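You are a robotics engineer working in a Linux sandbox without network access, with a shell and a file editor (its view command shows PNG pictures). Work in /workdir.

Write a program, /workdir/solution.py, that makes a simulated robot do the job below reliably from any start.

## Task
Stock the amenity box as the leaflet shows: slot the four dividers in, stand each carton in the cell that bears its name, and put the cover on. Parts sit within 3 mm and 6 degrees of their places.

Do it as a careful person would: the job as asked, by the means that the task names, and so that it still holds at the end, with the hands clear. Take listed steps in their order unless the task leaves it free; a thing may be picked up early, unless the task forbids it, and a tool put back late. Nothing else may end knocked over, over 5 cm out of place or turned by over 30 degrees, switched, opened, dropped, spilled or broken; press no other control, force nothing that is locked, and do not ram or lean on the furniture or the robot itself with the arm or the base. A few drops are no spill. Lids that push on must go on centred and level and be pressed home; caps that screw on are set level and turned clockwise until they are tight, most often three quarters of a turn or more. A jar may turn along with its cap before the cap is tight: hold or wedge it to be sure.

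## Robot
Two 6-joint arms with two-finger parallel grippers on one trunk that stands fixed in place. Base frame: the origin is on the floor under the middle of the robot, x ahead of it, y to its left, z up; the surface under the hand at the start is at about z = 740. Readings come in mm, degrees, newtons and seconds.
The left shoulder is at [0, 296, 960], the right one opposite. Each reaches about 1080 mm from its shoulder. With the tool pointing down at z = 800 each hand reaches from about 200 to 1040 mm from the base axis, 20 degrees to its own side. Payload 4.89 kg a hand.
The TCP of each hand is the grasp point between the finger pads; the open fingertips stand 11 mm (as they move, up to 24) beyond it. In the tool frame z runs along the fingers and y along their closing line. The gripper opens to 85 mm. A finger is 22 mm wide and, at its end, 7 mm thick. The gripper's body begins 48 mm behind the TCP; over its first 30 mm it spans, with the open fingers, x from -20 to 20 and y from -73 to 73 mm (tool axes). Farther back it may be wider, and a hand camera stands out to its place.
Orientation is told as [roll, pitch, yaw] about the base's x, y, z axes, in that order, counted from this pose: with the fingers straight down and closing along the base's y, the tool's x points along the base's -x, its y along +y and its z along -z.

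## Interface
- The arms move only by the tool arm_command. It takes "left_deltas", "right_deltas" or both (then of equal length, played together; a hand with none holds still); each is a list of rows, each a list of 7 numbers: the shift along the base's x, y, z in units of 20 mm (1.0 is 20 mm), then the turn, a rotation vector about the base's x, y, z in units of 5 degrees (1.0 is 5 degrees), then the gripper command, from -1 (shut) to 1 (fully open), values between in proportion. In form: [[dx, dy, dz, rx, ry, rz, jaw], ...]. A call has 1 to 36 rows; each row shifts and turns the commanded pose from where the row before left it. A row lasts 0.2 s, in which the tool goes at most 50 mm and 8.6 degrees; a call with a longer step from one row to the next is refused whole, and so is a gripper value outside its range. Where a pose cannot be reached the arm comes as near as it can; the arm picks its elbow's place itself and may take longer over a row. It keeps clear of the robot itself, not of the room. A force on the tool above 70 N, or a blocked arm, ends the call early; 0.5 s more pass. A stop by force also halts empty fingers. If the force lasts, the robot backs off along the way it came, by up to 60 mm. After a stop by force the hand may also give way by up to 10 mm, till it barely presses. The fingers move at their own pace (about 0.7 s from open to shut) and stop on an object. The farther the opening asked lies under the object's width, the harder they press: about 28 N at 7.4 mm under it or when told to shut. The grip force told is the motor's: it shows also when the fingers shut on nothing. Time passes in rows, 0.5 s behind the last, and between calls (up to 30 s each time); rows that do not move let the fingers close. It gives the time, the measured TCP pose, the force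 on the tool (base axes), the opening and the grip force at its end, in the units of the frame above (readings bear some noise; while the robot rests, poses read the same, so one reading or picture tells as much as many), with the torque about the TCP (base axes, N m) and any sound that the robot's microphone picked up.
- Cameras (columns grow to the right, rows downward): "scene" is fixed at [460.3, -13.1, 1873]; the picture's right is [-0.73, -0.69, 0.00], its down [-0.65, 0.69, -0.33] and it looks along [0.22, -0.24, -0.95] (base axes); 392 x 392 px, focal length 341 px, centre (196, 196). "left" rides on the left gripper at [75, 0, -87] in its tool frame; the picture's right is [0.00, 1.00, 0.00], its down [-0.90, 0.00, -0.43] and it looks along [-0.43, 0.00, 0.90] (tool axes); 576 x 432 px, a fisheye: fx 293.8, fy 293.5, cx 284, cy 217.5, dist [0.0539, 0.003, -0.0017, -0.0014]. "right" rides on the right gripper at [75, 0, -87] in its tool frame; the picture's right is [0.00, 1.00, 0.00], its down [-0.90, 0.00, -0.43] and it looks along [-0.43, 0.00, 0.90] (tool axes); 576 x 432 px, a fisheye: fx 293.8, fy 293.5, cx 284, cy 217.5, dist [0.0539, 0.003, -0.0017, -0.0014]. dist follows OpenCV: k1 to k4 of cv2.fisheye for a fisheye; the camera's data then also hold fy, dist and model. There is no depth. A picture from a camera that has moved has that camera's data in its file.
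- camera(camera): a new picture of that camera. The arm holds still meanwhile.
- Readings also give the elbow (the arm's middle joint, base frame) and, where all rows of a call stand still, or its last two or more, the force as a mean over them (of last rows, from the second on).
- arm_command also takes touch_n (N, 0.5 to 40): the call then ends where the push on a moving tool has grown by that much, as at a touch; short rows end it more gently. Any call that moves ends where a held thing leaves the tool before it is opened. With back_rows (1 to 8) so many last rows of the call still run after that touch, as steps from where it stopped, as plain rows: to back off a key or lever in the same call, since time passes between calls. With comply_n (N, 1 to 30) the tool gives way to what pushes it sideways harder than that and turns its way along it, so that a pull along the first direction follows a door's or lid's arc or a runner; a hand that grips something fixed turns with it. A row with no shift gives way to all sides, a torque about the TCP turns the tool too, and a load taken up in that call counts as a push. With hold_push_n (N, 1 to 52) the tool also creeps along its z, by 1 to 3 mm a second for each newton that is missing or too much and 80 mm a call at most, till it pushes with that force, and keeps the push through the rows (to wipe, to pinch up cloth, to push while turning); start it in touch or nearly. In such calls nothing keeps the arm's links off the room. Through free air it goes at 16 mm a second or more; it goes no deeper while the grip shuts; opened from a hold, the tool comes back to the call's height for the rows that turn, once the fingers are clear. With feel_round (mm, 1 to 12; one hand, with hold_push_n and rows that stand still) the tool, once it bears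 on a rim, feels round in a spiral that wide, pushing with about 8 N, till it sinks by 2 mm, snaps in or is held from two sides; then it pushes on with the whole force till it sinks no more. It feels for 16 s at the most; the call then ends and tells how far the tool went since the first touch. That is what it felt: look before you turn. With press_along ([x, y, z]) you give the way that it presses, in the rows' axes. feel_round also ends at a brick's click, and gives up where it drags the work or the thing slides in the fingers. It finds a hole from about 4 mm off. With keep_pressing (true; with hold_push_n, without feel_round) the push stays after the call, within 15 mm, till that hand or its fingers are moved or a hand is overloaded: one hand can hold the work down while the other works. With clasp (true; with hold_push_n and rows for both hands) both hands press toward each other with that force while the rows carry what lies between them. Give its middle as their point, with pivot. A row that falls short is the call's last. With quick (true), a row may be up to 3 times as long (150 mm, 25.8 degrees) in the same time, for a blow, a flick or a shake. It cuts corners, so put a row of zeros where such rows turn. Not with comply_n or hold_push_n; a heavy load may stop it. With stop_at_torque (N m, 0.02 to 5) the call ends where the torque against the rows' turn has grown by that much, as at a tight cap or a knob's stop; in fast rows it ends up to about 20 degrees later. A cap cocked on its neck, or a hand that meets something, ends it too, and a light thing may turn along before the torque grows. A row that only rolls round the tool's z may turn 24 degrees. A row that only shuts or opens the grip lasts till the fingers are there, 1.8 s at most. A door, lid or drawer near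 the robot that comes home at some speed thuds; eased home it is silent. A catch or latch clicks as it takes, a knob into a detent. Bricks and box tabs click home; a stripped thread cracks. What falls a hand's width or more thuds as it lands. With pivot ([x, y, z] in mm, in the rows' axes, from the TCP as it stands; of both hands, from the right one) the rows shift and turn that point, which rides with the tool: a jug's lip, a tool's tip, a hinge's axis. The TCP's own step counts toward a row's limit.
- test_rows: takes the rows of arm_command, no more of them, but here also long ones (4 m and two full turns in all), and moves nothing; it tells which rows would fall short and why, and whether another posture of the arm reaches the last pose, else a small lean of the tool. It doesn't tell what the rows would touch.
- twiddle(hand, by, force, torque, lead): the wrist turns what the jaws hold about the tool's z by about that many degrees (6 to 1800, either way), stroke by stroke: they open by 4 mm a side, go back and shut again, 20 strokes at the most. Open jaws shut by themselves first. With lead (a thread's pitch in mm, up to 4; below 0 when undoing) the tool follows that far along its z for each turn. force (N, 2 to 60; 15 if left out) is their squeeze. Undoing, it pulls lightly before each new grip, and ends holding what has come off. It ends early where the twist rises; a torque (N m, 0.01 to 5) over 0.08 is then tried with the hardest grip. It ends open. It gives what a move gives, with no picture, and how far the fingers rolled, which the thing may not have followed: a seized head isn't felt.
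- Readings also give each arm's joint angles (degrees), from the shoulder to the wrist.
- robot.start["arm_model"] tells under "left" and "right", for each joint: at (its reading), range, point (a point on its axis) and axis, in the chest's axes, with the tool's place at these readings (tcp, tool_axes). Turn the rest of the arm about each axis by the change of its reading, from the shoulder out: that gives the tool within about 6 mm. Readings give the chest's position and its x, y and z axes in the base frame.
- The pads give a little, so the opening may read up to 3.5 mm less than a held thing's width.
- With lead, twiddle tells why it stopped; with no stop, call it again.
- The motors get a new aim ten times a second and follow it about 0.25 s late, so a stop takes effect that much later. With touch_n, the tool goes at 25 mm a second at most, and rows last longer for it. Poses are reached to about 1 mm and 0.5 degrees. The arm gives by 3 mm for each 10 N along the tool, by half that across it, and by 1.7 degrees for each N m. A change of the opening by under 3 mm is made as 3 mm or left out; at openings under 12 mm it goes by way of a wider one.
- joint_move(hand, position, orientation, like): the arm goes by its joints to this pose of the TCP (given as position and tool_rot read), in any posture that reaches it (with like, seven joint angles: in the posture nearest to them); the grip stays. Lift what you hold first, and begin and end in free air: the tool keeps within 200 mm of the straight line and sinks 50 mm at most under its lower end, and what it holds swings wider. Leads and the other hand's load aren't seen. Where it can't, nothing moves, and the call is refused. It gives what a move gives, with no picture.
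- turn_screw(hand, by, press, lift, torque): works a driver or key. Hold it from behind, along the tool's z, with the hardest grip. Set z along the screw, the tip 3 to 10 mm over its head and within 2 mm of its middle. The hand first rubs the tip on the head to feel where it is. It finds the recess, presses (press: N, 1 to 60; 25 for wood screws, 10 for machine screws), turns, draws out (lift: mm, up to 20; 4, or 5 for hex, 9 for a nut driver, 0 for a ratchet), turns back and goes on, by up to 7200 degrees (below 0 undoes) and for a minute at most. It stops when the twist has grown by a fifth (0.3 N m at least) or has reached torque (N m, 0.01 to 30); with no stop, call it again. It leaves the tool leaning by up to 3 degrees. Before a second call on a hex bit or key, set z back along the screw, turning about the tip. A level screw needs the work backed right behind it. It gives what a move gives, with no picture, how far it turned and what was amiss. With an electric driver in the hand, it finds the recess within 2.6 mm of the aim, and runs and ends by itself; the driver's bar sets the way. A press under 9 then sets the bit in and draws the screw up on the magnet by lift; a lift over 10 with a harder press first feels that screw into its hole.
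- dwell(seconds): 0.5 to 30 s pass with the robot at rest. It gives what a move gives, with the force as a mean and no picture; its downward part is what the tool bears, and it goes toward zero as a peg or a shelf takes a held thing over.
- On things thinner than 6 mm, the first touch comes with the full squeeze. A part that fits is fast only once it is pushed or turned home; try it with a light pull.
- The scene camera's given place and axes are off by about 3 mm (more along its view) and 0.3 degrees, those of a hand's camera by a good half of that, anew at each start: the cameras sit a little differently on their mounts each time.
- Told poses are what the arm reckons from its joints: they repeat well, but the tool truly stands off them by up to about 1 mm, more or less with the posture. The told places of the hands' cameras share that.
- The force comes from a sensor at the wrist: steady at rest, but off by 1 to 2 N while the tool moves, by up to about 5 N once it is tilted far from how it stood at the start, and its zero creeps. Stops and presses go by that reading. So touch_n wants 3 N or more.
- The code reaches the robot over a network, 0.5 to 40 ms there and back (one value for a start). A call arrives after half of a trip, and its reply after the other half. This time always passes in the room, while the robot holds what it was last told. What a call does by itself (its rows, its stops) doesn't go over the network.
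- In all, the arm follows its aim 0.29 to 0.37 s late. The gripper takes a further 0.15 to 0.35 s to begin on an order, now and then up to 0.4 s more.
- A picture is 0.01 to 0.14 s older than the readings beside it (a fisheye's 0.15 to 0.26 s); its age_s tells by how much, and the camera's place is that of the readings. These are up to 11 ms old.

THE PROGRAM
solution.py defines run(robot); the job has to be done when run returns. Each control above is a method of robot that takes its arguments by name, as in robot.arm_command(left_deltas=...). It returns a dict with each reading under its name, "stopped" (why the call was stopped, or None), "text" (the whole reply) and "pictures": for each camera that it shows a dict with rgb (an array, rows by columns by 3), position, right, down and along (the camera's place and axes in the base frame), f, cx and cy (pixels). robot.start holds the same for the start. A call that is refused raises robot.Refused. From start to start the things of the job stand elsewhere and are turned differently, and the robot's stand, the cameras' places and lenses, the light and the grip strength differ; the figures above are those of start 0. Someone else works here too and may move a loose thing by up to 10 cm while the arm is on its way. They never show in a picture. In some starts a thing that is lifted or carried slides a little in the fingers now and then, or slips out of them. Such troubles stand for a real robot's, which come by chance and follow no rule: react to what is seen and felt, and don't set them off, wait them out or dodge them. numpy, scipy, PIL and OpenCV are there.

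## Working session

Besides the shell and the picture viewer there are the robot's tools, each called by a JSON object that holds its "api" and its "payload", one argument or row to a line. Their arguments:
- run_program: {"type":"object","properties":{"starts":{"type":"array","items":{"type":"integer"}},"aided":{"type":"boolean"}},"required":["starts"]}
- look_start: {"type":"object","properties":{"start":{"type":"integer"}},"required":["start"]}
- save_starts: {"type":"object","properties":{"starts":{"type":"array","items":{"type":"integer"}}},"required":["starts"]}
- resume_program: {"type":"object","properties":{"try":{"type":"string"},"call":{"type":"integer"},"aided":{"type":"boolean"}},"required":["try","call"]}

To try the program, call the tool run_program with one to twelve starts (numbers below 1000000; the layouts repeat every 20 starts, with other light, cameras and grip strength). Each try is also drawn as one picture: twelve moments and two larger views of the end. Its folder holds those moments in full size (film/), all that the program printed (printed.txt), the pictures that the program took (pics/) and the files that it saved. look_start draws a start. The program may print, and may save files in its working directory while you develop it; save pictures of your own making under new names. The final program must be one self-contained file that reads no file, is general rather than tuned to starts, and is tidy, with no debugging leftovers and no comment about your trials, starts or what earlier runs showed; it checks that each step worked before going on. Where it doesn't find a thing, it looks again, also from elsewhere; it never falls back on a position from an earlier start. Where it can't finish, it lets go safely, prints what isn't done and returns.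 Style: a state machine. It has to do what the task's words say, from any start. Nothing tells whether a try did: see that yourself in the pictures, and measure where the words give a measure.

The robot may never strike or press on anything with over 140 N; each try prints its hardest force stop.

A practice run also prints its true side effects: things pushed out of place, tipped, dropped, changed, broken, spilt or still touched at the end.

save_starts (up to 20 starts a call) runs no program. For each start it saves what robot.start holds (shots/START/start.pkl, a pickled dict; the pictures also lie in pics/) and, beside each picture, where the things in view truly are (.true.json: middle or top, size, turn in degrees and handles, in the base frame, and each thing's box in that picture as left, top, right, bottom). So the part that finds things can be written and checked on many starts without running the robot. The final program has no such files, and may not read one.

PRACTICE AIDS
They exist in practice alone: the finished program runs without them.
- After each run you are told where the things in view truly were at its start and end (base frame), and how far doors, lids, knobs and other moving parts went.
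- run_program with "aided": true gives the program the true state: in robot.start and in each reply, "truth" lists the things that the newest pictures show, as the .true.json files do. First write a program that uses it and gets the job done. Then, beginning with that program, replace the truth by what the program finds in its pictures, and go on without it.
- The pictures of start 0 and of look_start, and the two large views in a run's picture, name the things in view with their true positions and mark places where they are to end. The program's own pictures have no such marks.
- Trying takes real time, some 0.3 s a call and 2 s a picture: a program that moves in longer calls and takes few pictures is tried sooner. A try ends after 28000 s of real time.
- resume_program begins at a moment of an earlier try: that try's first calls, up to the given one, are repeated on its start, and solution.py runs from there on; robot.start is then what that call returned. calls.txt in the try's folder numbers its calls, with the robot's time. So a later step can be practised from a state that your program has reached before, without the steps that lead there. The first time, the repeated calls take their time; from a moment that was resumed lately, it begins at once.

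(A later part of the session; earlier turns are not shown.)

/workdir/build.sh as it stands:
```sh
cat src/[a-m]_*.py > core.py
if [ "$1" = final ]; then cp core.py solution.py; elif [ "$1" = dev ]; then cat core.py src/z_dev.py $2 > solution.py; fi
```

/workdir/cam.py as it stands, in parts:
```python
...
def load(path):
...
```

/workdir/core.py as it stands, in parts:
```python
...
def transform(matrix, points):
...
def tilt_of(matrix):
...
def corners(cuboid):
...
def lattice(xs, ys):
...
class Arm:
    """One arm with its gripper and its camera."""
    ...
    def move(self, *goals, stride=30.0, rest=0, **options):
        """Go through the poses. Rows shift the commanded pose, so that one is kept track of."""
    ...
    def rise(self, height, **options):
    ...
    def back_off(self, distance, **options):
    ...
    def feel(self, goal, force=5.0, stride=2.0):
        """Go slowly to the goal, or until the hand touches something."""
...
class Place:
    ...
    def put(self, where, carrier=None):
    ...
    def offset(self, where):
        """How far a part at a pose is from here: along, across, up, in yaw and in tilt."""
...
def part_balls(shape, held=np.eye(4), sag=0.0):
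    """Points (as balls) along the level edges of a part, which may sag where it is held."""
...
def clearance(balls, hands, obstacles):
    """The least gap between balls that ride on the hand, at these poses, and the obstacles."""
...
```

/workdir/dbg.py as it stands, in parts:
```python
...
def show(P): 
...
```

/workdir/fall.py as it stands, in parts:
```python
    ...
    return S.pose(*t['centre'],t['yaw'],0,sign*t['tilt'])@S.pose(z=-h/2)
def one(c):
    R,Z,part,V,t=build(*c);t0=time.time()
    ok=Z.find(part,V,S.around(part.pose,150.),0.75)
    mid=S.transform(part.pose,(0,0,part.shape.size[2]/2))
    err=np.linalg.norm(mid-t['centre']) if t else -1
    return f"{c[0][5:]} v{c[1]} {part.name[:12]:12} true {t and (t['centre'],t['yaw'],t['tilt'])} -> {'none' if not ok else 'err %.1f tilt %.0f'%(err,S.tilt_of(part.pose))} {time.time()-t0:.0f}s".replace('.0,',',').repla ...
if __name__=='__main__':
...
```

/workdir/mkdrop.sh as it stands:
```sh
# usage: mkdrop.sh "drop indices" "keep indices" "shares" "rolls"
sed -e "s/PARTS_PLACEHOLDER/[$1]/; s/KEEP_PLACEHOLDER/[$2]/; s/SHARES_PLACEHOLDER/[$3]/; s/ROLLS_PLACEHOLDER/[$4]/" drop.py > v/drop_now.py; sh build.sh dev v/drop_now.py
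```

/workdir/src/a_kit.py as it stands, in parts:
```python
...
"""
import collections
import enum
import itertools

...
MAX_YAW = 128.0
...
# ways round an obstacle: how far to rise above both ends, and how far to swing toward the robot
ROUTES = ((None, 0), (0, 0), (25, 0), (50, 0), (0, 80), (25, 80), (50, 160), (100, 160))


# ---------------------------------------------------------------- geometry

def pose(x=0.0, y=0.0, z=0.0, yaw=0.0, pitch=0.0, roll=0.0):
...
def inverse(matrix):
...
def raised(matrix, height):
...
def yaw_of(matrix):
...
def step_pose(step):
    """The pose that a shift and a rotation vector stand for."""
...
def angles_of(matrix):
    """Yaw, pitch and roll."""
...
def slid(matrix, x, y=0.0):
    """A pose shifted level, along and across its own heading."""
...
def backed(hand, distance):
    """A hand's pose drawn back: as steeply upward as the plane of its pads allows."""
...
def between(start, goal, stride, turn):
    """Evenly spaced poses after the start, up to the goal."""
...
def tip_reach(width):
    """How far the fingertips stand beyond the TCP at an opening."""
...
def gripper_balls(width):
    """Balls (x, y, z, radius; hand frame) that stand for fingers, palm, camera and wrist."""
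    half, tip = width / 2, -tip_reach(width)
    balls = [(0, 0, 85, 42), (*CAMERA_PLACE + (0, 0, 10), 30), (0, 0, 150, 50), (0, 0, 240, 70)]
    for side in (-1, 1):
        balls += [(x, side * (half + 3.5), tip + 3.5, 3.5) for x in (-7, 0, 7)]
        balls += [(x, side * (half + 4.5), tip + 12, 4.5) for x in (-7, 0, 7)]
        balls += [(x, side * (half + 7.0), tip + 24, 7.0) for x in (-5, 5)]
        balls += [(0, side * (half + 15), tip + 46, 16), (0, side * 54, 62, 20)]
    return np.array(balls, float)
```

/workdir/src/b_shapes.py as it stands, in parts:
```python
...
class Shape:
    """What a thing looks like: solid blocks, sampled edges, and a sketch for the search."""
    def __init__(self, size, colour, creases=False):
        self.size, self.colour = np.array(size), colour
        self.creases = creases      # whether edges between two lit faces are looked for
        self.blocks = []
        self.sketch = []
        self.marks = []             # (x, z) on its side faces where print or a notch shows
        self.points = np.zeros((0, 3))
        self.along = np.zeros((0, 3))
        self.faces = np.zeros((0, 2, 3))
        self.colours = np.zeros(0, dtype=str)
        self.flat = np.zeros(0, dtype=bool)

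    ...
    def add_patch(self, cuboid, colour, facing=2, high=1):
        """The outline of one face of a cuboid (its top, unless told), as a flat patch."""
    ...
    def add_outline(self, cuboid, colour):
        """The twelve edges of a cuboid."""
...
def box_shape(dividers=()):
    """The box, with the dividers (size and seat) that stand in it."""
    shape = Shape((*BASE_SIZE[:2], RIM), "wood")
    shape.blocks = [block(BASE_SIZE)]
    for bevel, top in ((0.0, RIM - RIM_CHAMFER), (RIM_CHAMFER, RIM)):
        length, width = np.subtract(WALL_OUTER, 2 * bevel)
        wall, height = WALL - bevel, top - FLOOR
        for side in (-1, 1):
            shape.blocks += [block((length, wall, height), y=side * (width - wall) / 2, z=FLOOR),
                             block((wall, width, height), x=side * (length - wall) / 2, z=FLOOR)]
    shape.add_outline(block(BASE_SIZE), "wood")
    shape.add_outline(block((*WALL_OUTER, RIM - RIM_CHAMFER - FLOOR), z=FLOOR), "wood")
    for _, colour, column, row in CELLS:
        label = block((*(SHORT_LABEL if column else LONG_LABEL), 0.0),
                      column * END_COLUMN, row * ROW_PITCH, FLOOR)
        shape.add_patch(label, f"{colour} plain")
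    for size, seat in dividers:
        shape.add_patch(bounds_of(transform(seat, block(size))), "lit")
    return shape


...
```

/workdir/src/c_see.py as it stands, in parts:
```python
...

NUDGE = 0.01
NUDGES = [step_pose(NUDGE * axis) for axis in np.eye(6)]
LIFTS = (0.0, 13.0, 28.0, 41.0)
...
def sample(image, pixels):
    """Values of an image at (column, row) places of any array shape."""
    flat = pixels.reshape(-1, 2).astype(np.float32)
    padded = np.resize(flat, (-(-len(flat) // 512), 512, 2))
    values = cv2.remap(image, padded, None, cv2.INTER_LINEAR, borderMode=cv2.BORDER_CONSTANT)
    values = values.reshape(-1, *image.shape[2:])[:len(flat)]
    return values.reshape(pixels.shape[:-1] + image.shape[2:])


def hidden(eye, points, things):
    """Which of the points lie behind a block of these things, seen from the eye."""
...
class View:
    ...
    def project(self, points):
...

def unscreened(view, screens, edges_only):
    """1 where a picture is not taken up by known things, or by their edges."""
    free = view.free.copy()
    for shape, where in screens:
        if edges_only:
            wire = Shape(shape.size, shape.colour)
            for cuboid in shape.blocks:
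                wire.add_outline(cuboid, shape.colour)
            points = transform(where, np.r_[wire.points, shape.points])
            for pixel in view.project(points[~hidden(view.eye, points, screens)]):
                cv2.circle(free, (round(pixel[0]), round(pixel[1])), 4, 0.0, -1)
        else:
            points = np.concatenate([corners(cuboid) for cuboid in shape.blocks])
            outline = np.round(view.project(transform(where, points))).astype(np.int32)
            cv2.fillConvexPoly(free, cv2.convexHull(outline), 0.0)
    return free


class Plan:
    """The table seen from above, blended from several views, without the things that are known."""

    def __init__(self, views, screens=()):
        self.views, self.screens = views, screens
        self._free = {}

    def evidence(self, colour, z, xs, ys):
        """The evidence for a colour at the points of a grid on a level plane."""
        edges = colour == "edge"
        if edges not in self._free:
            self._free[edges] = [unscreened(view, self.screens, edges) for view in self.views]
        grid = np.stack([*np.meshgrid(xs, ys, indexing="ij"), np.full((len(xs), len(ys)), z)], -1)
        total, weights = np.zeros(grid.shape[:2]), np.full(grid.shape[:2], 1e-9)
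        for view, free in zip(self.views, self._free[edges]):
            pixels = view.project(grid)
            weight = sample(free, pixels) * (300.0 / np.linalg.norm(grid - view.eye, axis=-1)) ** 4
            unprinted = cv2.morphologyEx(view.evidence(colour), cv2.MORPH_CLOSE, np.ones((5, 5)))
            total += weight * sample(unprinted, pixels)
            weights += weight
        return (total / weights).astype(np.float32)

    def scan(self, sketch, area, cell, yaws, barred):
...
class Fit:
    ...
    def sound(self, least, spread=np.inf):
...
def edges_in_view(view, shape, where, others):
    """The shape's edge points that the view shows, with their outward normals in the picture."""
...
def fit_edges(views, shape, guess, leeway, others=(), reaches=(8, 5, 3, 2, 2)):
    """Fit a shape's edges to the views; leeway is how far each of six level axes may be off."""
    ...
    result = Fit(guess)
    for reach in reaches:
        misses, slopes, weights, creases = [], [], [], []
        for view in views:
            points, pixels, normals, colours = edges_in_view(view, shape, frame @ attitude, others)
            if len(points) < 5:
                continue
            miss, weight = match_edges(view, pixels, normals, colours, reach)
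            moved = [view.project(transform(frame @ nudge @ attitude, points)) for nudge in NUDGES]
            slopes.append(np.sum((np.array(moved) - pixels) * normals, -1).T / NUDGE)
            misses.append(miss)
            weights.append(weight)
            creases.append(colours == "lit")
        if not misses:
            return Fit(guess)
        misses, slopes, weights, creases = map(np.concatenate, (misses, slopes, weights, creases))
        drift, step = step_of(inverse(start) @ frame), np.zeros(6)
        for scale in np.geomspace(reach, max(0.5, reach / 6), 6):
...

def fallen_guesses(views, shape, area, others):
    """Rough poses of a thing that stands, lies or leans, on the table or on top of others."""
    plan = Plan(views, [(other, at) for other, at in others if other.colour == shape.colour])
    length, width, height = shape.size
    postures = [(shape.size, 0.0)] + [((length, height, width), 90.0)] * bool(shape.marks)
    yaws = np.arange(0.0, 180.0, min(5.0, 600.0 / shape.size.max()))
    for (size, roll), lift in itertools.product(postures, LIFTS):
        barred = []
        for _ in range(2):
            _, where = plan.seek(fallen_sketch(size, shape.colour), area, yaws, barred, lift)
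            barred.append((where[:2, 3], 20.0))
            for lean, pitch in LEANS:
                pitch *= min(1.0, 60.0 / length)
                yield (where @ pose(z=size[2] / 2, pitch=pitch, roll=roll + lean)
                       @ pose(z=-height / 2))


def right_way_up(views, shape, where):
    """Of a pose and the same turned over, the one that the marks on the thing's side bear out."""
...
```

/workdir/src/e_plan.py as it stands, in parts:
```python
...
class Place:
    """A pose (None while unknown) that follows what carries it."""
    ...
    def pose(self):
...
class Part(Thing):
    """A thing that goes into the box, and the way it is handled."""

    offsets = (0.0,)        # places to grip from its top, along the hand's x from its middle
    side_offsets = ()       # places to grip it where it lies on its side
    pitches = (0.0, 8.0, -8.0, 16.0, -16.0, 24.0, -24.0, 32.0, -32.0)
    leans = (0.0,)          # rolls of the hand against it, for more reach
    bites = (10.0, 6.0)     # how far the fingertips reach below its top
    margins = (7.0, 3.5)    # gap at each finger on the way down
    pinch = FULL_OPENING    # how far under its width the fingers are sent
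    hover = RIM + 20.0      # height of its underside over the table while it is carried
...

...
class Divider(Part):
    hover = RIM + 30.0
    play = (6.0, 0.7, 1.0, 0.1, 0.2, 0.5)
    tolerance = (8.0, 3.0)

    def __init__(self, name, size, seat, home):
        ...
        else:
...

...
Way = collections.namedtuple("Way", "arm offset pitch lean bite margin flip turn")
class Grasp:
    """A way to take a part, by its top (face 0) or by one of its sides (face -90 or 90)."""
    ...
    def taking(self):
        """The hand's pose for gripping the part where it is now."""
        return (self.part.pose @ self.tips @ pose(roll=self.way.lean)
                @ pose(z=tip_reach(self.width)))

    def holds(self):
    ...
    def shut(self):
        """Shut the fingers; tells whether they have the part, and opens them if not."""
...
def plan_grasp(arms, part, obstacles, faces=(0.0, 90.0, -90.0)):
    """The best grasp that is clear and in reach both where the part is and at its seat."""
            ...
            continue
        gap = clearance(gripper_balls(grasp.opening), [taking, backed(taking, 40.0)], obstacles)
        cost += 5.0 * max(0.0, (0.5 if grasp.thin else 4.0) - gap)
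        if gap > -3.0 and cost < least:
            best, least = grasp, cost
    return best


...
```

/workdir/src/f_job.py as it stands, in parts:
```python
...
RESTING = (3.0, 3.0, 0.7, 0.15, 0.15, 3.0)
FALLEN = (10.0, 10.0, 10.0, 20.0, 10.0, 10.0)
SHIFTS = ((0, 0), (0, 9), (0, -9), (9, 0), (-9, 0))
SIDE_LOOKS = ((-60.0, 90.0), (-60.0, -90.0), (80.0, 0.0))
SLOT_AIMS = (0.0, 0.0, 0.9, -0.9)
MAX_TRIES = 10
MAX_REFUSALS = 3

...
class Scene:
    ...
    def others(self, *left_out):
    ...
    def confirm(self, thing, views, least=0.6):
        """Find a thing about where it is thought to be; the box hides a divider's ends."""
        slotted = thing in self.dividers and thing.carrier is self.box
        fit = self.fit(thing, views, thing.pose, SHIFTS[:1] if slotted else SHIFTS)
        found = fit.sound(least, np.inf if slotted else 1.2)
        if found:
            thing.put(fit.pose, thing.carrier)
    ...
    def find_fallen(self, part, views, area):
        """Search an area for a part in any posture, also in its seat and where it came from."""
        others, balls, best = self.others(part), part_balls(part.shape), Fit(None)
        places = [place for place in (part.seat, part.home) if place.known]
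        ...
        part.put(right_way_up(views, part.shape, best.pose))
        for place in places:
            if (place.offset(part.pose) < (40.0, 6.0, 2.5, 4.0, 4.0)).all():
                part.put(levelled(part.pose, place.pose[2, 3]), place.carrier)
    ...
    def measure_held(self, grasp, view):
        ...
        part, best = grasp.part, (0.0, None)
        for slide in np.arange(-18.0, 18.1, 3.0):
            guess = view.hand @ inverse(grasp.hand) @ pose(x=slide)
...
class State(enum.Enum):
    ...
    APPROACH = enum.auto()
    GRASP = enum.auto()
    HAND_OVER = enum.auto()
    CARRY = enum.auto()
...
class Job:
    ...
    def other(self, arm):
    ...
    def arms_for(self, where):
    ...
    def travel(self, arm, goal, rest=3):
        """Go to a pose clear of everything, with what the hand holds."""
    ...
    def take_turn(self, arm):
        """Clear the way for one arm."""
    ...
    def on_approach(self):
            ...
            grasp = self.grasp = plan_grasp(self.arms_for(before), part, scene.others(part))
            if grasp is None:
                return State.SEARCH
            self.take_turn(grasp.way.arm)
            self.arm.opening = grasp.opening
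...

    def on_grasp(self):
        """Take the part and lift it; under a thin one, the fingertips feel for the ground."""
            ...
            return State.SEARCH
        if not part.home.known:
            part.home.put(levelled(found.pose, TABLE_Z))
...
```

View /workdir/v/m.png

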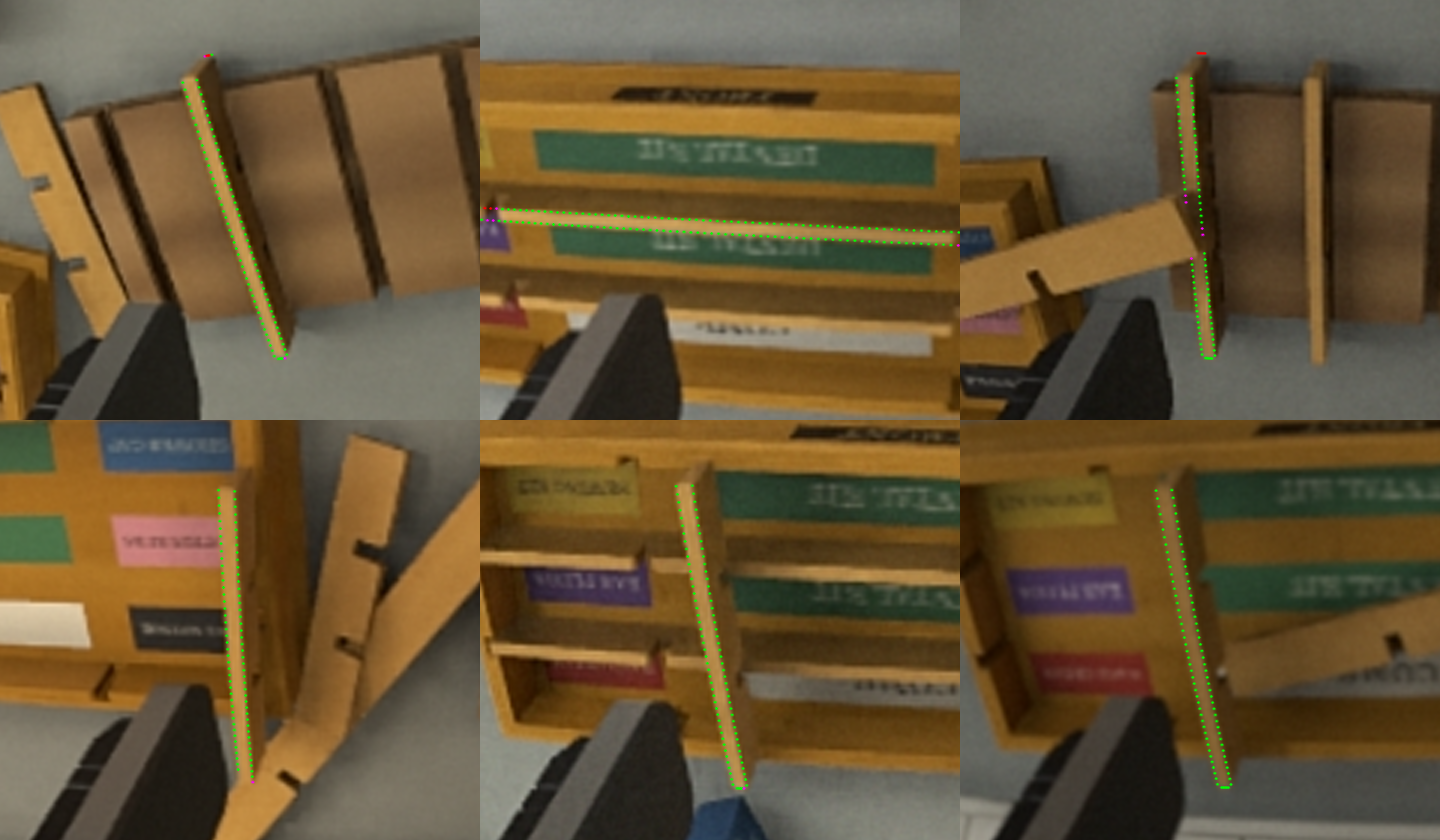

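```bash
cd /workdir && python3 - <<'E'
def rep(a,b):
    global s
    assert s.count(a)==1,(a,s.count(a))
    s=s.replace(a,b)
p='src/c_see.py';s=open(p).read()
rep('''def fallen_guesses(views, shape, area, others):
    """Rough poses of a thing that stands, lies or leans, on the table or on top of others."""
    plan = Plan(views, [(other, at) for other, at in others if other.colour == shape.colour])
''','''def fit_fallen(views, shape, guess, others):
    """Fit a thing in any posture; from above, an upright slat does not show how it leans."""
    roll = 0.5 if shape.size[1] < 8.0 and tilt_of(guess) < 20.0 else 20.0
    return fit_edges(views, shape, guess, (10, 10, 10, roll, 10, 10), others, (12, 8, 5, 3, 2, 2))


def fallen_guesses(plan, shape, area):
    """Rough poses of a thing that stands, lies or leans, on the table or on top of others."""
''')
rep('''def unscreened(view, screens, edges_only):
    """1 where a picture is not taken up by known things, or by their edges."""
    free = view.free.copy()
    for shape, where in screens:
        if edges_only:
''','''def unscreened(view, screens, edges_only):
    """1 where a picture is not taken up by known things, or by their edges."""
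    free = view.free.copy()
    for shape, where in screens:
        if edges_only:
''')
rep('''cv2.circle(free, (round(pixel[0]), round(pixel[1])), 4, 0.0, -1)''','''cv2.circle(free, (round(pixel[0]), round(pixel[1])), 2, 0.0, -1)''')
rep('''        self._free = {}

    def evidence(self, colour, z, xs, ys):
        """The evidence for a colour at the points of a grid on a level plane."""
        edges = colour == "edge"
        if edges not in self._free:
            self._free[edges] = [unscreened(view, self.screens, edges) for view in self.views]
        grid''','''        self._free = {}

    def free(self, edges_only):
        if edges_only not in self._free:
            self._free[edges_only] = [unscreened(view, self.screens, edges_only)
                                      for view in self.views]
        return self._free[edges_only]

    def novelty(self, shape, where):
        """The share of a shape's edges that the known things do not account for."""
        shares = [sample(free, edges_in_view(view, shape, where, self.screens)[1])
                  for view, free in zip(self.views, self.free(True))]
        return float(np.concatenate(shares).mean())

    def evidence(self, colour, z, xs, ys):
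        """The evidence for a colour at the points of a grid on a level plane."""
        grid''')
rep("zip(self.views, self._free[edges])","zip(self.views, self.free(colour == \"edge\"))")
open(p,'w').write(s)

p='src/f_job.py';s=open(p).read()
rep("FALLEN = (10.0, 10.0, 10.0, 20.0, 10.0, 10.0)\n","")
rep('''        """Find a thing about where it is thought to be; the box hides a divider's ends."""
        slotted = thing in self.dividers and thing.carrier is self.box
        fit = self.fit(thing, views, thing.pose, SHIFTS[:1] if slotted else SHIFTS)
        found = fit.sound(least, np.inf if slotted else 1.2)
''','''        """Find a thing about where it is thought to be; a divider's ends need not show."""
        endless = thing in self.dividers
        fit = self.fit(thing, views, thing.pose, SHIFTS[:1] if endless else SHIFTS)
        found = fit.sound(least, np.inf if endless else 1.2)
''')
a=s.index("        others, balls, best = self.others(part)");b=s.index("        for place in places:\n")
s=s[:a]+'''        shape, others = part.shape, self.others(part)
        plan = Plan(views, [(other, at) for other, at in others if other.colour == shape.colour])
        places = [place for place in (part.seat, part.home) if place.known]
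        best, most = None, 0.0
        for guess in (*(place.pose for place in places), *fallen_guesses(plan, shape, area)):
            fit = fit_fallen(views, shape, guess, others)
            slotted = any((place.offset(fit.pose) < (40, 2.5, 25, 3, 20)).all() for place in places)
            if fit.sound(0.6) and (slotted or clearance(part_balls(shape), [fit.pose], others) > -3):
                merit = fit.merit * fit.support ** 2 * plan.novelty(shape, fit.pose)
                if DEBUG: DEBUG.append((merit, fit.support, fit.count, plan.novelty(shape, fit.pose), fit.pose))
                if merit > most:
                    best, most = fit.pose, merit
        if best is None:
            return False
        part.put(right_way_up(views, shape, best))
'''+s[b:]
s=s.replace("MAX_TRIES = 10","MAX_TRIES = 10\nDEBUG = None")
open(p,'w').write(s)
E
sh build.sh; python3 - <<'E'
p='/workdir/fall.py';s=open(p).read()
s=s.replace("t0=time.time()\n    ok=","t0=time.time();S.DEBUG=[None]\n    ok=")
s=s.replace('''    return f"{c[0][5:]}''','''    D=sorted(S.DEBUG[1:],key=lambda e:-e[0]);isT=lambda e:t and np.linalg.norm(S.transform(e[4],(0,0,part.shape.size[2]/2))-t['centre'])<6
    fm=lambda L:'%.0f/%.2f/%d/%.2f'%L[0][:4] if L else '-'
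    ex=' T '+fm([e for e in D if isT(e)])+' F '+fm([e for e in D if not isT(e)])
    return f"{c[0][5:]}''').replace('''{time.time()-t0:.0f}s"''','''{ex}"''')
open(p,'w').write(s)
E
OMP_NUM_THREADS=1 python3 fall.py 020 019
```

```text
019_start3 v13 comb carton  true ([589, -366, 751], 39, 90) -> err 1.1 tilt 91  T 243/0.79/487/1.00 F 117/0.66/404/1.00
020_start1 v6 first long d true ([647, 407, 756], 9, 0) -> err 0.4 tilt 0  T 869/0.98/943/0.97 F -multiprocessing.pool.RemoteTraceback: 
"""
Traceback (most recent call last):
  File "/workdir/fall.py", line 35, in one
    ok=Z.find(part,V,S.around(part.pose,150.),0.75)
  File "/workdir/core.py", line 1258, in find
    thing in self.parts and len(views) > 1 and self.find_fallen(thing, views, area))
                                               ~~~~~~~~~~~~~~~~^^^^^^^^^^^^^^^^^^^^
  File "/workdir/core.py", line 1241, in find_fallen
    merit = fit.merit * fit.support ** 2 * plan.novelty(shape, fit.pose)
                                           ~~~~~~~~~~~~^^^^^^^^^^^^^^^^^
  File "/workdir/core.py", line 564, in novelty
    shares = [sample(free, edges_in_view(view, shape, where, self.screens)[1])
              ~~~~~~^^^^^^^^^^^^^^^^^^^^^^^^^^^^^^^^^^^^^^^^^^^^^^^^^^^^^^^^^^
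  File "/workdir/core.py", line 427, in sample
    values = cv2.remap(image, padded, None, cv2.INTER_LINEAR, borderMode=cv2.BORDER_CONSTANT)
cv2.error: OpenCV(4.12.0) /io/opencv/modules/imgproc/src/imgwarp.cpp:1703: error: (-215:Assertion failed) !_map1.empty() in function 'remap'

"""

The above exception was the direct cause of the following exception:

Traceback (most recent call last):
  File "/workdir/fall.py", line 44, in <module>
    for r in Pool(2).imap(one,list(cases(sys.argv[1:]))): print(r,flush=True)
             ~~~~~~~~~~~~^^^^^^^^^^^^^^^^^^^^^^^^^^^^^^^
cv2.error: OpenCV(4.12.0) /io/opencv/modules/imgproc/src/imgwarp.cpp:1703: error: (-215:Assertion failed) !_map1.empty() in function 'remap'
```

```bash
cd /workdir && sed -i 's|np.resize(flat, (-(-len(flat) // 512), 512, 2))|np.resize(flat, (len(flat) // 512 + 1, 512, 2))|' src/c_see.py && sh build.sh && OMP_NUM_THREADS=1 python3 fall.py 020
```

```text
020_start1 v6 first long d true ([647, 407, 756], 9, 0) -> err 0.4 tilt 0  T 869/0.98/943/0.97 F -
020_start1 v27 second long  true ([709, 91, 770], 77, 4) -> err 64.6 tilt 105  T - F 43/0.60/609/0.33
020_start1 v60 first short  true ([666, 291, 742], 11, 90) -> err 0.8 tilt 89  T 356/0.95/433/0.97 F 119/0.73/320/0.97
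020_start1 v88 second short true ([656, 369, 756], 9, 0) -> err 0.0 tilt 0  T 320/0.97/387/0.91 F -
020_start11 v6 first long d true ([677, 181, 753], -38, 81) -> err 1.3 tilt 80  T 836/0.98/948/0.93 F -
020_start11 v36 second long  true ([699, 315, 755], -23, 90) -> err 1.5 tilt 88  T 808/0.96/959/0.96 F 4/0.98/690/0.01
020_start11 v66 first short  true ([662, 164, 753], -15, 110) -> err 1.2 tilt 110  T 208/0.89/369/0.80 F 76/0.70/286/0.78
020_start11 v88 second short true ([663, 133, 781], -5, 0) -> err 103.3 tilt 104  T - F 17/0.69/271/0.19
020_start5 v6 first long d true ([739, 74, 770], 87, 4) -> err 71.5 tilt 36  T - F 26/0.81/402/0.12
020_start5 v23 second long  true ([721, 92, 758], 87, 0) -> err 1.0 tilt 0  T 544/0.97/949/0.62 F -
020_start5 v43 first short  true ([782, 406, 755], 3, 90) -> err 1.2 tilt 89  T 301/0.92/413/0.93 F -
020_start5 v73 second short true ([737, 33, 781], 1, 0) -> err 67.0 tilt 142  T - F 11/0.90/176/0.09
020_start9 v6 first long d true ([618, 95, 765], -70, 88) -> err 1.0 tilt 88  T 643/0.96/992/0.73 F 448/0.87/895/0.76
020_start9 v36 second long  true ([588, 370, 755], -3, 90) -> err 0.6 tilt 89  T 846/0.99/1007/0.87 F 425/0.85/802/0.86
020_start9 v66 first short  true ([576, 238, 756], -3, 0) -> err 0.4 tilt 0  T 240/0.96/323/0.84 F 30/0.88/375/0.12
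020_start9 v96 second short true ([635, -48, 781], 2, 0) -> err 151.7 tilt 3  T - F 163/0.92/272/0.77
```

```bash
cd /workdir && python3 - <<'E'
def rep(a,b):
    global s
    assert s.count(a)==1,(a,s.count(a))
    s=s.replace(a,b)
p='src/b_shapes.py';s=open(p).read()
rep('''        self.points = np.zeros((0, 3))
''','''        self.windows = []           # level patches on it that are of another colour
        self.points = np.zeros((0, 3))
''')
rep('''        shape.add_patch(label, f"{colour} plain")
''','''        shape.add_patch(label, f"{colour} plain")
        shape.windows.append(label + [[2.0, 2.0, 0.0], [-2.0, -2.0, 0.0]])
''')
open(p,'w').write(s)
p='src/c_see.py';s=open(p).read()
a=s.index("def unscreened(");b=s.index("class Plan:")
s=s[:a]+'''def mark_visible(mask, view, points, things, radius, value):
    for pixel in view.project(points[~hidden(view.eye, points, things)]):
        cv2.circle(mask, (round(pixel[0]), round(pixel[1])), radius, value, -1)


def unscreened(view, screens, edges_only):
    """1 where a picture is not taken up by known things' own colour, or by their edges."""
    free = np.ones_like(view.free)
    for shape, where in screens:
        if edges_only:
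            wire = Shape(shape.size, shape.colour)
            for cuboid in shape.blocks:
                wire.add_outline(cuboid, shape.colour)
            mark_visible(free, view, transform(where, np.r_[wire.points, shape.points]), screens, 2, 0)
            continue
        points = np.concatenate([corners(cuboid) for cuboid in shape.blocks])
        outline = np.round(view.project(transform(where, points))).astype(np.int32)
        cv2.fillConvexPoly(free, cv2.convexHull(outline), 0.0)
        for low, high in shape.windows:
            xs, ys = (np.arange(low[k], high[k], 2.0) for k in (0, 1))
            points = [(x, y, low[2]) for x, y in lattice(xs, ys)]
            mark_visible(free, view, transform(where, points), screens, 1, 1)
    return free * view.free


'''+s[b:]
open(p,'w').write(s)
E
sh build.sh && OMP_NUM_THREADS=1 python3 fall.py 020 | cut -c5- | grep -v -E "err [01]\."
```

```text
start11 v88 second short true ([663, 133, 781], -5, 0) -> err 12.7 tilt 1  T - F 71/0.82/304/0.42
start5 v23 second long  true ([721, 92, 758], 87, 0) -> err 5.7 tilt 0  T 550/0.97/951/0.63 F 483/0.94/928/0.63
start9 v96 second short true ([635, -48, 781], 2, 0) -> err 2.0 tilt 1  T 234/0.99/373/0.64 F 175/0.95/258/0.80
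```

```bash
cd /workdir && python3 - <<'E'
def rep(a,b):
    global s
    assert s.count(a)==1,(a,s.count(a))
    s=s.replace(a,b)
p='src/f_job.py';s=open(p).read()
rep("\nDEBUG = None","")
a=s.index("        best, most = None, 0.0\n");b=s.index("        for place in places:\n")
s=s[:a]+'''
        def rated(guess):
            fit = fit_fallen(views, shape, guess, others)
            slotted = any((place.offset(fit.pose) < (40, 2.5, 25, 3, 20)).all() for place in places)
            if fit.sound(0.6) and (slotted or clearance(part_balls(shape), [fit.pose], others) > -3):
                novelty = plan.novelty(shape, fit.pose)
                return fit.merit * fit.support ** 2 * novelty * (novelty > 0.3), fit.pose
            return 0.0, guess

        guesses = [*(place.pose for place in places), *fallen_guesses(plan, shape, area)]
        merit, best = max(map(rated, guesses), key=lambda entry: entry[0])
        if merit < 20.0:
            return False
        guesses = [best @ pose(x=shift) for shift in (0.0, -12.0, 12.0, -24.0, 24.0)]
        merit, best = max([(merit, best), *map(rated, guesses)], key=lambda entry: entry[0])
        part.put(right_way_up(views, shape, best))
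'''+s[b:]
rep("np.arange(-18.0, 18.1, 3.0)","np.arange(-21.0, 21.1, 3.0)")
rep("    GRASP = enum.auto()\n","    NUDGE = enum.auto()\n    GRASP = enum.auto()\n")
rep('''            if grasp is None:
                return State.SEARCH
            self.take_turn(grasp.way.arm)''','''            if grasp is None:
                return State.NUDGE
            self.take_turn(grasp.way.arm)''')
a=s.index("    def on_grasp(self):");b=s.index("        if not part.home.known:")
s=s[:a]+'''    def on_nudge(self):
        """Draw a part that leaves the fingers no room into the open, with the fingertips on it."""
        part = self.part
        stroke = plan_nudge(self.arms_for(part.pose), part, self.scene.others(part))
        if stroke is not None:
            arm, hand, shift = stroke
            self.take_turn(arm)
            arm.opening = 0.0
            self.travel(arm, raised(hand, 20.0))
            if arm.feel(raised(hand, -4.0), force=3.0):
                arm.move(shift @ arm.aim, stride=3.0)
                part.put(shift @ part.pose)
            arm.rise(30.0, stride=8.0)
        self.wanted = part if stroke else self.wanted
        return State.SEARCH

    def on_grasp(self):
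        """Take the part and lift it; beside a thin one, the fingertips feel for the ground."""
        scene, arm, part, grasp = self.scene, self.arm, self.part, self.grasp
        goal, found = grasp.taking(), Place(part.carrier, part.local)
        arm.move(backed(goal, grasp.way.bite + 8.0))
        touched = arm.feel(backed(goal, -5.0 if grasp.thin else 0.0), force=6.0)
        if grasp.thin:
            arm.back_off(1.6 if touched else 0.0)
            grasp.hand = grasp.hand @ pose(z=min(0.0, arm.pose[2, 3] - goal[2, 3]))
        if arm.pose[2, 3] > goal[2, 3] + 3.5 or not grasp.shut():
            arm.back_off(30.0)
            self.wanted = part
            return State.SEARCH
'''+s[b:]
open(p,'w').write(s)

p='src/e_plan.py';s=open(p).read()
rep("    tolerance = (8.0, 3.0)\n","    tolerance = (40.0, 3.0)\n")
rep("    margins = (7.0, 3.5)    #","    margins = (7.0, 2.5)    #")
rep('''        """The hand's pose for gripping the part where it is now."""
        return (self.part.pose @ self.tips @ pose(roll=self.way.lean)
                @ pose(z=tip_reach(self.width)))
''','''        """The hand's pose for gripping the part where it is now; at a thin one, the tips level."""
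        tips = self.part.pose @ self.tips
        lean = -angles_of(tips)[2] if self.thin else self.way.lean
        return tips @ pose(roll=lean) @ pose(z=tip_reach(self.width))
''')
rep('''        gap = clearance(gripper_balls(grasp.opening), [taking, backed(taking, 40.0)], obstacles)
        cost += 5.0 * max(0.0, (0.5 if grasp.thin else 4.0) - gap)
        if gap > -3.0 and cost < least:
            best, least = grasp, cost
    return best
''','''        path = [backed(taking, distance) for distance in (3.0 * grasp.thin, 15.0, 40.0)]
        gap = clearance(gripper_balls(grasp.opening), path, obstacles)
        cost += 5.0 * max(0.0, (2.5 if grasp.thin else 4.0) - gap)
        if gap > 0.0 and cost < least:
            best, least = grasp, cost
    return best


def plan_nudge(arms, part, obstacles):
    """An arm, its pose on a part and a shift that brings the part to where it can be taken."""
    start, outline = part.pose, part_balls(part.shape)
    face = min((0.0, 90.0, -90.0), key=lambda face: tilt_of(start @ pose(roll=face)))
    touching = min(0.0, clearance(outline, [start], obstacles))
    trial = copy.copy(part)
    for along, across in NUDGES:
        trial.put(slid(start, along, across))
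        shift = trial.pose @ inverse(start)
        if (across and not face
                or clearance(outline, between(start, trial.pose, 5.0, 5.0), obstacles) < touching - 1.5):
            continue
        for arm, pitch, flip in itertools.product(arms, (0.0, 16.0, -16.0), (0.0, 180.0)):
            hand = Grasp(part, face, Way(arm, 0.0, pitch, 0.0, 0.0, 0.0, flip, 0.0)).taking()
            ends = [hand, shift @ hand]
            if (abs(yaw_of(hand)) < MAX_YAW and max(map(arm.overreach, ends)) < -10.0
                    and clearance(gripper_balls(0.0), ends, obstacles) > 1.0):
                if plan_grasp(arms, trial, obstacles) is not None:
                    return arm, hand, shift
                break
    return None
''')
open(p,'w').write(s)
p='src/c_see.py';s=open(p).read()
s=s.replace("NUDGE = 0.01\nNUDGES = [step_pose(NUDGE * axis) for axis in np.eye(6)]","TWEAK = 0.01\nTWEAKS = [step_pose(TWEAK * axis) for axis in np.eye(6)]")
s=s.replace("frame @ nudge @ attitude, points)) for nudge in NUDGES]","frame @ tweak @ attitude, points)) for tweak in TWEAKS]").replace(".T / NUDGE)",".T / TWEAK)")
open(p,'w').write(s)
p='src/a_kit.py';s=open(p).read()
rep("import collections\n","import collections\nimport copy\n")
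rep('''(25, 80), (50, 160), (100, 160))
''','''(25, 80), (50, 160), (100, 160))

# shifts, along and across a part, that may bring it out of a tight spot
NUDGES = ((0, 12), (0, -12), (0, 25), (0, -25), (35, 0), (-35, 0), (60, 0), (-60, 0))
''')
open(p,'w').write(s)
p='fall.py';s=open(p).read()
a=s.index("    D=sorted");b=s.index('    return f"{c[0][5:]}')
s=s[:a]+'''    ex=''
    if ok and not part.seated:
        arms=ARMS(c[0]);t1=time.time();g=S.plan_grasp(arms,part,Z.others(part))
        ex=f'{g and (g.face,g.way.arm.side,*g.way[1:])}'
        if g is None: n=S.plan_nudge(arms,part,Z.others(part));ex+=f' nudge {n and n[2][:2,3].round(0)}'
        ex+=f' {t1-t0:.0f}+{time.time()-t1:.0f}s'
'''+s[b:]
s=s.replace("def one(c):",'''def ARMS(d):
    k=int(d.split('start')[1]);k=k if os.path.isdir(f'shots/{k}') else k%20
    class Rb: start=pickle.load(open(f'shots/{k}/start.pkl','rb'))
    return [S.Arm(Rb,'left'),S.Arm(Rb,'right')]
def one(c):''')
open(p,'w').write(s)
E
sh build.sh && OMP_NUM_THREADS=1 python3 fall.py 020 | cut -c10- | tr -d "'" | sed 's/, /,/g; s/\.0)/)/g'
```

```text
1 v6 first long d true ([647,407,756],9,0) -> err 0.4 tilt 0 (0,left,-70,0,0,10,7,0,0) 20+0s
1 v27 second long  true ([709,91,770],77,4) -> err 1.1 tilt 5 (0,left,-70,0,0,10,7,0,0) 22+0s
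1 v60 first short  true ([666,291,742],11,90) -> err 0.8 tilt 88 None nudge [34.  7.] 14+0s
1 v88 second short true ([656,369,756],9,0) -> err 0.1 tilt 0 (0,left,0,0,0,10,7,0,180) 12+0s
11 v6 first long d true ([677,181,753],-38,81) -> err 1.3 tilt 80 (-90,left,0,0,0,10,7,180,0) 21+0s
11 v36 second long  true ([699,315,755],-23,90) -> err 1.5 tilt 88 (-90,left,0,0,0,10,7,180,0) 21+0s
11 v66 first short  true ([662,164,753],-15,110) -> err 1.2 tilt 110 (90,left,-42,0,0,10,7,180,0) 12+0s
11 v88 second short true ([663,133,781],-5,0) -> err 2.1 tilt 1 (0,left,0,0,0,10,7,180,180) 11+0s
5 v6 first long d true ([739,74,770],87,4) -> err 0.8 tilt 4 (0,left,-70,0,0,10,7,0,180) 22+0s
5 v23 second long  true ([721,92,758],87,0) -> err 5.7 tilt 0 
5 v43 first short  true ([782,406,755],3,90) -> err 1.2 tilt 89 (90,left,-42,0,0,10,2.5,0,0) 12+0s
5 v73 second short true ([737,33,781],1,0) -> err 0.9 tilt 3 (0,left,0,0,0,10,7,0,0) 11+0s
9 v6 first long d true ([618,95,765],-70,88) -> err 0.9 tilt 88 (-90,left,0,0,0,10,7,180,0) 24+0s
9 v36 second long  true ([588,370,755],-3,90) -> err 0.6 tilt 89 (-90,left,0,0,0,10,7,180,0) 22+0s
9 v66 first short  true ([576,238,756],-3,0) -> err 0.4 tilt 0 None nudge None 11+0s
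9 v96 second short true ([635,-48,781],2,0) -> err 1.8 tilt 1 (0,left,0,0,0,10,7,0,0) 13+0s
```

```bash
cd /workdir && python3 - <<'E'
p='src/a_kit.py';s=open(p).read()
s=s.replace("[(x, side * (half + 3.5), tip + 3.5, 3.5) for x in (-7, 0, 7)]","[(x, side * (half + 4.0), tip + 4, 4.0) for x in (-7, 0, 7)]")
s=s.replace("[(x, side * (half + 4.5), tip + 12, 4.5) for x in (-7, 0, 7)]","[(x, side * (half + 5.4), tip + 11, 5.4) for x in (-6, 0, 6)]")
s=s.replace("[(x, side * (half + 7.0), tip + 24, 7.0) for x in (-5, 5)]","[(x, side * (half + 7.0), tip + 22, 7.0) for x in (-5, 5)]")
open(p,'w').write(s)
E
cat > rec.sh <<'E'
# usage: rec.sh runprefix : recovery story of each start
for d in runs/$1*; do echo "## $(basename $d)"; grep -E '^==|^  (plan|find_fallen|held False)|STOP [a-zA-Z]' $d/log.txt | grep -v -E '^== on_(choose|release|dropped|survey|finish|regrip .* CARRY|approach .* GRASP|search .* CHOOSE|grasp .* CARRY|carry .* (SLOT|INSERT|REGRIP)|(slot|insert) .* RELEASE)' | uniq | awk '
/^  plan None/{printf "noplan ";next}
/^  plan/{next}
/find_fallen/{if($0~/False/)printf "notfound "; else printf "found(%.0f,%.0f,%.0f p%.0f r%.0f) ",$(NF-5),$(NF-4),$(NF-3),$(NF-1),$NF;next}
/held False/{printf "heldFalse ";next}
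/STOP/{if($0~/left the tool/)printf "SLIP "; else printf "STOP! ";next}
/test_drop/{printf "\n  drop %s %s s%s r%s: ",$3,$4,$(NF-4),$(NF-2);next}
/test_skip/{printf "FAILED ";next}
/on_check .* CHOOSE/{printf "ok. ";next}
{printf "%s>%s ",substr($2,4),$NF}'; echo; done
E
sh mkdrop.sh "0,1,2,3" "0,1,2,3" "0.0,0.15,0.4,0.7,1.0" "0,0,0,-15,15"
```

```text
(no output)
```

{"api": "run_program", "payload": {
  "starts": [1,5,9,11],
  "aided": true
}}

```text
start 1: the program ran to its end; ended at 752 s after 319 calls; force stops 0; side effects: none; picture: runs/021_start1/film.png
truly, at the start (base frame, mm): amenity box middle [712.0, 101.0, 755.0], turned 78.0 degrees; long divider middle [641.0, 449.0, 756.0], turned 9.0 degrees; short divider middle [655.0, 366.0, 756.0], turned 9.0 degrees; long divider middle [648.0, 407.0, 756.0], turned 9.0 degrees; short divider middle [662.0, 324.0, 756.0], turned 9.0 degrees; shower cap carton middle [566.0, -214.0, 757.0], turned -6.0 degrees; cotton buds carton middle [573.0, -316.0, 757.0], turned 42.0 degrees; shoe sponge carton middle [695.0, -369.0, 757.0], turned 174.0 degrees; dental kit carton middle [492.0, -202.0, 757.0], turned -93.0 degrees; dental kit carton middle [819.0, -254.0, 757.0], turned 32.0 degrees; comb carton middle [689.0, -224.0, 757.0], turned -97.0 degrees; sewing kit carton middle [587.0, -415.0, 757.0], turned 145.0 degrees; ear plugs carton middle [554.0, -121.0, 757.0], turned -31.0 degrees; hand cream carton middle [501.0, -335.0, 757.0], turned 115.0 degrees; bamboo cover middle [511.0, 101.0, 771.0], turned -90.0 degrees; divider stand middle [652.0, 387.0, 746.0], turned -81.0 degrees
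truly, at the end (base frame, mm): amenity box middle [715.0, 100.0, 755.0], turned 77.0 degrees; long divider middle [581.0, 295.0, 750.0], turned -3.0 degrees; short divider middle [735.0, 185.0, 758.0], turned 167.0 degrees; long divider middle [697.0, 105.0, 758.0], turned -103.0 degrees; short divider middle [665.0, 323.0, 756.0], turned 10.0 degrees; shower cap carton middle [567.0, -225.0, 757.0], turned -1.0 degrees; cotton buds carton middle [573.0, -316.0, 757.0], turned 42.0 degrees; shoe sponge carton middle [695.0, -369.0, 757.0], turned 174.0 degrees; dental kit carton middle [487.0, -271.0, 757.0], turned -91.0 degrees; dental kit carton middle [819.0, -254.0, 757.0], turned 32.0 degrees; comb carton middle [689.0, -224.0, 757.0], turned -97.0 degrees; sewing kit carton middle [587.0, -415.0, 757.0], turned 145.0 degrees; ear plugs carton middle [551.0, -203.0, 757.0], turned -1.0 degrees; hand cream carton middle [497.0, -380.0, 757.0], turned 119.0 degrees; bamboo cover middle [498.0, -24.0, 771.0], turned -91.0 degrees; divider stand middle [654.0, 385.0, 746.0], turned -80.0 degrees
The box is stocked and covered.

start 5: the program ran to its end; ended at 547 s after 249 calls; force stops 0; side effects: none; picture: runs/021_start5/film.png
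truly, at the start (base frame, mm): amenity box middle [739.0, 92.0, 755.0], turned -93.0 degrees; long divider middle [778.0, 515.0, 756.0], turned 3.0 degrees; short divider middle [782.0, 431.0, 756.0], turned 3.0 degrees; long divider middle [780.0, 473.0, 756.0], turned 3.0 degrees; short divider middle [784.0, 389.0, 756.0], turned 3.0 degrees; shower cap carton middle [869.0, 12.0, 757.0], turned -164.0 degrees; cotton buds carton middle [577.0, -324.0, 757.0], turned -78.0 degrees; shoe sponge carton middle [560.0, -435.0, 757.0], turned 60.0 degrees; dental kit carton middle [738.0, -405.0, 757.0], turned 53.0 degrees; dental kit carton middle [881.0, -224.0, 757.0], turned 82.0 degrees; comb carton middle [742.0, -244.0, 757.0], turned -170.0 degrees; sewing kit carton middle [504.0, -309.0, 757.0], turned -148.0 degrees; ear plugs carton middle [594.0, -203.0, 757.0], turned -43.0 degrees; hand cream carton middle [484.0, -116.0, 757.0], turned -72.0 degrees; bamboo cover middle [535.0, 171.0, 771.0], turned -90.0 degrees; divider stand middle [781.0, 452.0, 746.0], turned -87.0 degrees
truly, at the end (base frame, mm): amenity box middle [738.0, 90.0, 755.0], turned -92.0 degrees; long divider middle [720.0, 90.0, 758.0], turned 88.0 degrees; short divider middle [735.0, 3.0, 758.0], turned 178.0 degrees; long divider middle [757.0, 89.0, 758.0], turned 88.0 degrees; short divider middle [742.0, 177.0, 758.0], turned 178.0 degrees; shower cap carton middle [869.0, 12.0, 757.0], turned -164.0 degrees; cotton buds carton middle [577.0, -324.0, 757.0], turned -78.0 degrees; shoe sponge carton middle [560.0, -435.0, 757.0], turned 60.0 degrees; dental kit carton middle [738.0, -405.0, 757.0], turned 53.0 degrees; dental kit carton middle [881.0, -224.0, 757.0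], turned 82.0 degrees; comb carton middle [742.0, -244.0, 757.0], turned -170.0 degrees; sewing kit carton middle [504.0, -309.0, 757.0], turned -148.0 degrees; ear plugs carton middle [594.0, -203.0, 757.0], turned -43.0 degrees; hand cream carton middle [484.0, -116.0, 757.0], turned -72.0 degrees; bamboo cover middle [535.0, 171.0, 771.0], turned -90.0 degrees
The box is stocked and covered.

start 9: the program ran to its end; ended at 464 s after 226 calls; force stops 0; side effects: none; picture: runs/021_start9/film.png
truly, at the start (base frame, mm): amenity box middle [633.0, 8.0, 755.0], turned -88.0 degrees; long divider middle [583.0, 364.0, 756.0], turned -3.0 degrees; short divider middle [578.0, 280.0, 756.0], turned -3.0 degrees; long divider middle [581.0, 322.0, 756.0], turned -3.0 degrees; short divider middle [576.0, 238.0, 756.0], turned -3.0 degrees; shower cap carton middle [467.0, -331.0, 757.0], turned -72.0 degrees; cotton buds carton middle [383.0, -314.0, 757.0], turned 153.0 degrees; shoe sponge carton middle [421.0, -423.0, 757.0], turned 31.0 degrees; dental kit carton middle [543.0, -282.0, 757.0], turned -89.0 degrees; dental kit carton middle [685.0, -349.0, 757.0], turned -69.0 degrees; comb carton middle [599.0, -281.0, 757.0], turned -85.0 degrees; sewing kit carton middle [538.0, -456.0, 757.0], turned 160.0 degrees; ear plugs carton middle [507.0, -151.0, 757.0], turned -102.0 degrees; hand cream carton middle [423.0, -484.0, 757.0], turned 168.0 degrees; bamboo cover middle [395.0, -16.0, 771.0], turned -87.0 degrees; divider stand middle [579.0, 301.0, 746.0], turned -93.0 degrees
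truly, at the end (base frame, mm): amenity box middle [631.0, 7.0, 755.0], turned -88.0 degrees; long divider middle [612.0, 6.0, 758.0], turned -88.0 degrees; short divider middle [634.0, -80.0, 758.0], turned 2.0 degrees; long divider middle [650.0, 8.0, 758.0], turned -88.0 degrees; short divider middle [628.0, 94.0, 758.0], turned 2.0 degrees; shower cap carton middle [467.0, -331.0, 757.0], turned -72.0 degrees; cotton buds carton middle [383.0, -314.0, 757.0], turned 153.0 degrees; shoe sponge carton middle [421.0, -423.0, 757.0], turned 31.0 degrees; dental kit carton middle [543.0, -282.0, 757.0], turned -89.0 degrees; dental kit carton middle [685.0, -349.0, 757.0], turned -69.0 degrees; comb carton middle [599.0, -281.0, 757.0], turned -85.0 degrees; sewing kit carton middle [538.0, -456.0, 757.0], turned 160.0 degrees; ear plugs carton middle [507.0, -151.0, 757.0], turned -102.0 degrees; hand cream carton middle [423.0, -484.0, 757.0], turned 168.0 degrees; bamboo cover middle [395.0, -16.0, 771.0], turned -87.0 degrees; divider stand middle [579.0, 301.0, 746.0], turned -93.0 degrees
The box is stocked and covered.

start 11: the program ran to its end; ended at 1514 s after 755 calls; force stops 0; side effects: none; picture: runs/021_start11/film.png
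truly, at the start (base frame, mm): amenity box middle [641.0, -18.0, 755.0], turned -91.0 degrees; long divider middle [696.0, 361.0, 756.0], turned -10.0 degrees; short divider middle [681.0, 279.0, 756.0], turned -10.0 degrees; long divider middle [688.0, 320.0, 756.0], turned -10.0 degrees; short divider middle [673.0, 237.0, 756.0], turned -10.0 degrees; shower cap carton middle [515.0, -284.0, 757.0], turned -65.0 degrees; cotton buds carton middle [499.0, -523.0, 757.0], turned 90.0 degrees; shoe sponge carton middle [568.0, -519.0, 757.0], turned -5.0 degrees; dental kit carton middle [698.0, -309.0, 757.0], turned 85.0 degrees; dental kit carton middle [780.0, -379.0, 757.0], turned 98.0 degrees; comb carton middle [637.0, -336.0, 757.0], turned -100.0 degrees; sewing kit carton middle [428.0, -330.0, 757.0], turned -92.0 degrees; ear plugs carton middle [756.0, -190.0, 757.0], turned 117.0 degrees; hand cream carton middle [546.0, -425.0, 757.0], turned -98.0 degrees; bamboo cover middle [466.0, -60.0, 771.0], turned -91.0 degrees; divider stand middle [685.0, 299.0, 746.0], turned -100.0 degrees
truly, at the end (base frame, mm): amenity box middle [632.0, -21.0, 755.0], turned -92.0 degrees; long divider middle [614.0, -20.0, 758.0], turned 88.0 degrees; short divider middle [681.0, 277.0, 756.0], turned -11.0 degrees; long divider middle [651.0, -22.0, 758.0], turned -92.0 degrees; short divider middle [676.0, 237.0, 756.0], turned -11.0 degrees; shower cap carton middle [515.0, -284.0, 757.0], turned -65.0 degrees; cotton buds carton middle [499.0, -523.0, 757.0], turned 90.0 degrees; shoe sponge carton middle [568.0, -519.0, 757.0], turned -5.0 degrees; dental kit carton middle [698.0, -309.0, 757.0], turned 85.0 degrees; dental kit carton middle [780.0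, -379.0, 757.0], turned 98.0 degrees; comb carton middle [637.0, -336.0, 757.0], turned -100.0 degrees; sewing kit carton middle [428.0, -330.0, 757.0], turned -92.0 degrees; ear plugs carton middle [756.0, -190.0, 757.0], turned 117.0 degrees; hand cream carton middle [546.0, -425.0, 757.0], turned -98.0 degrees; bamboo cover middle [466.0, -60.0, 771.0], turned -91.0 degrees; divider stand middle [684.0, 299.0, 746.0], turned -101.0 degrees
The box is stocked and covered.
```

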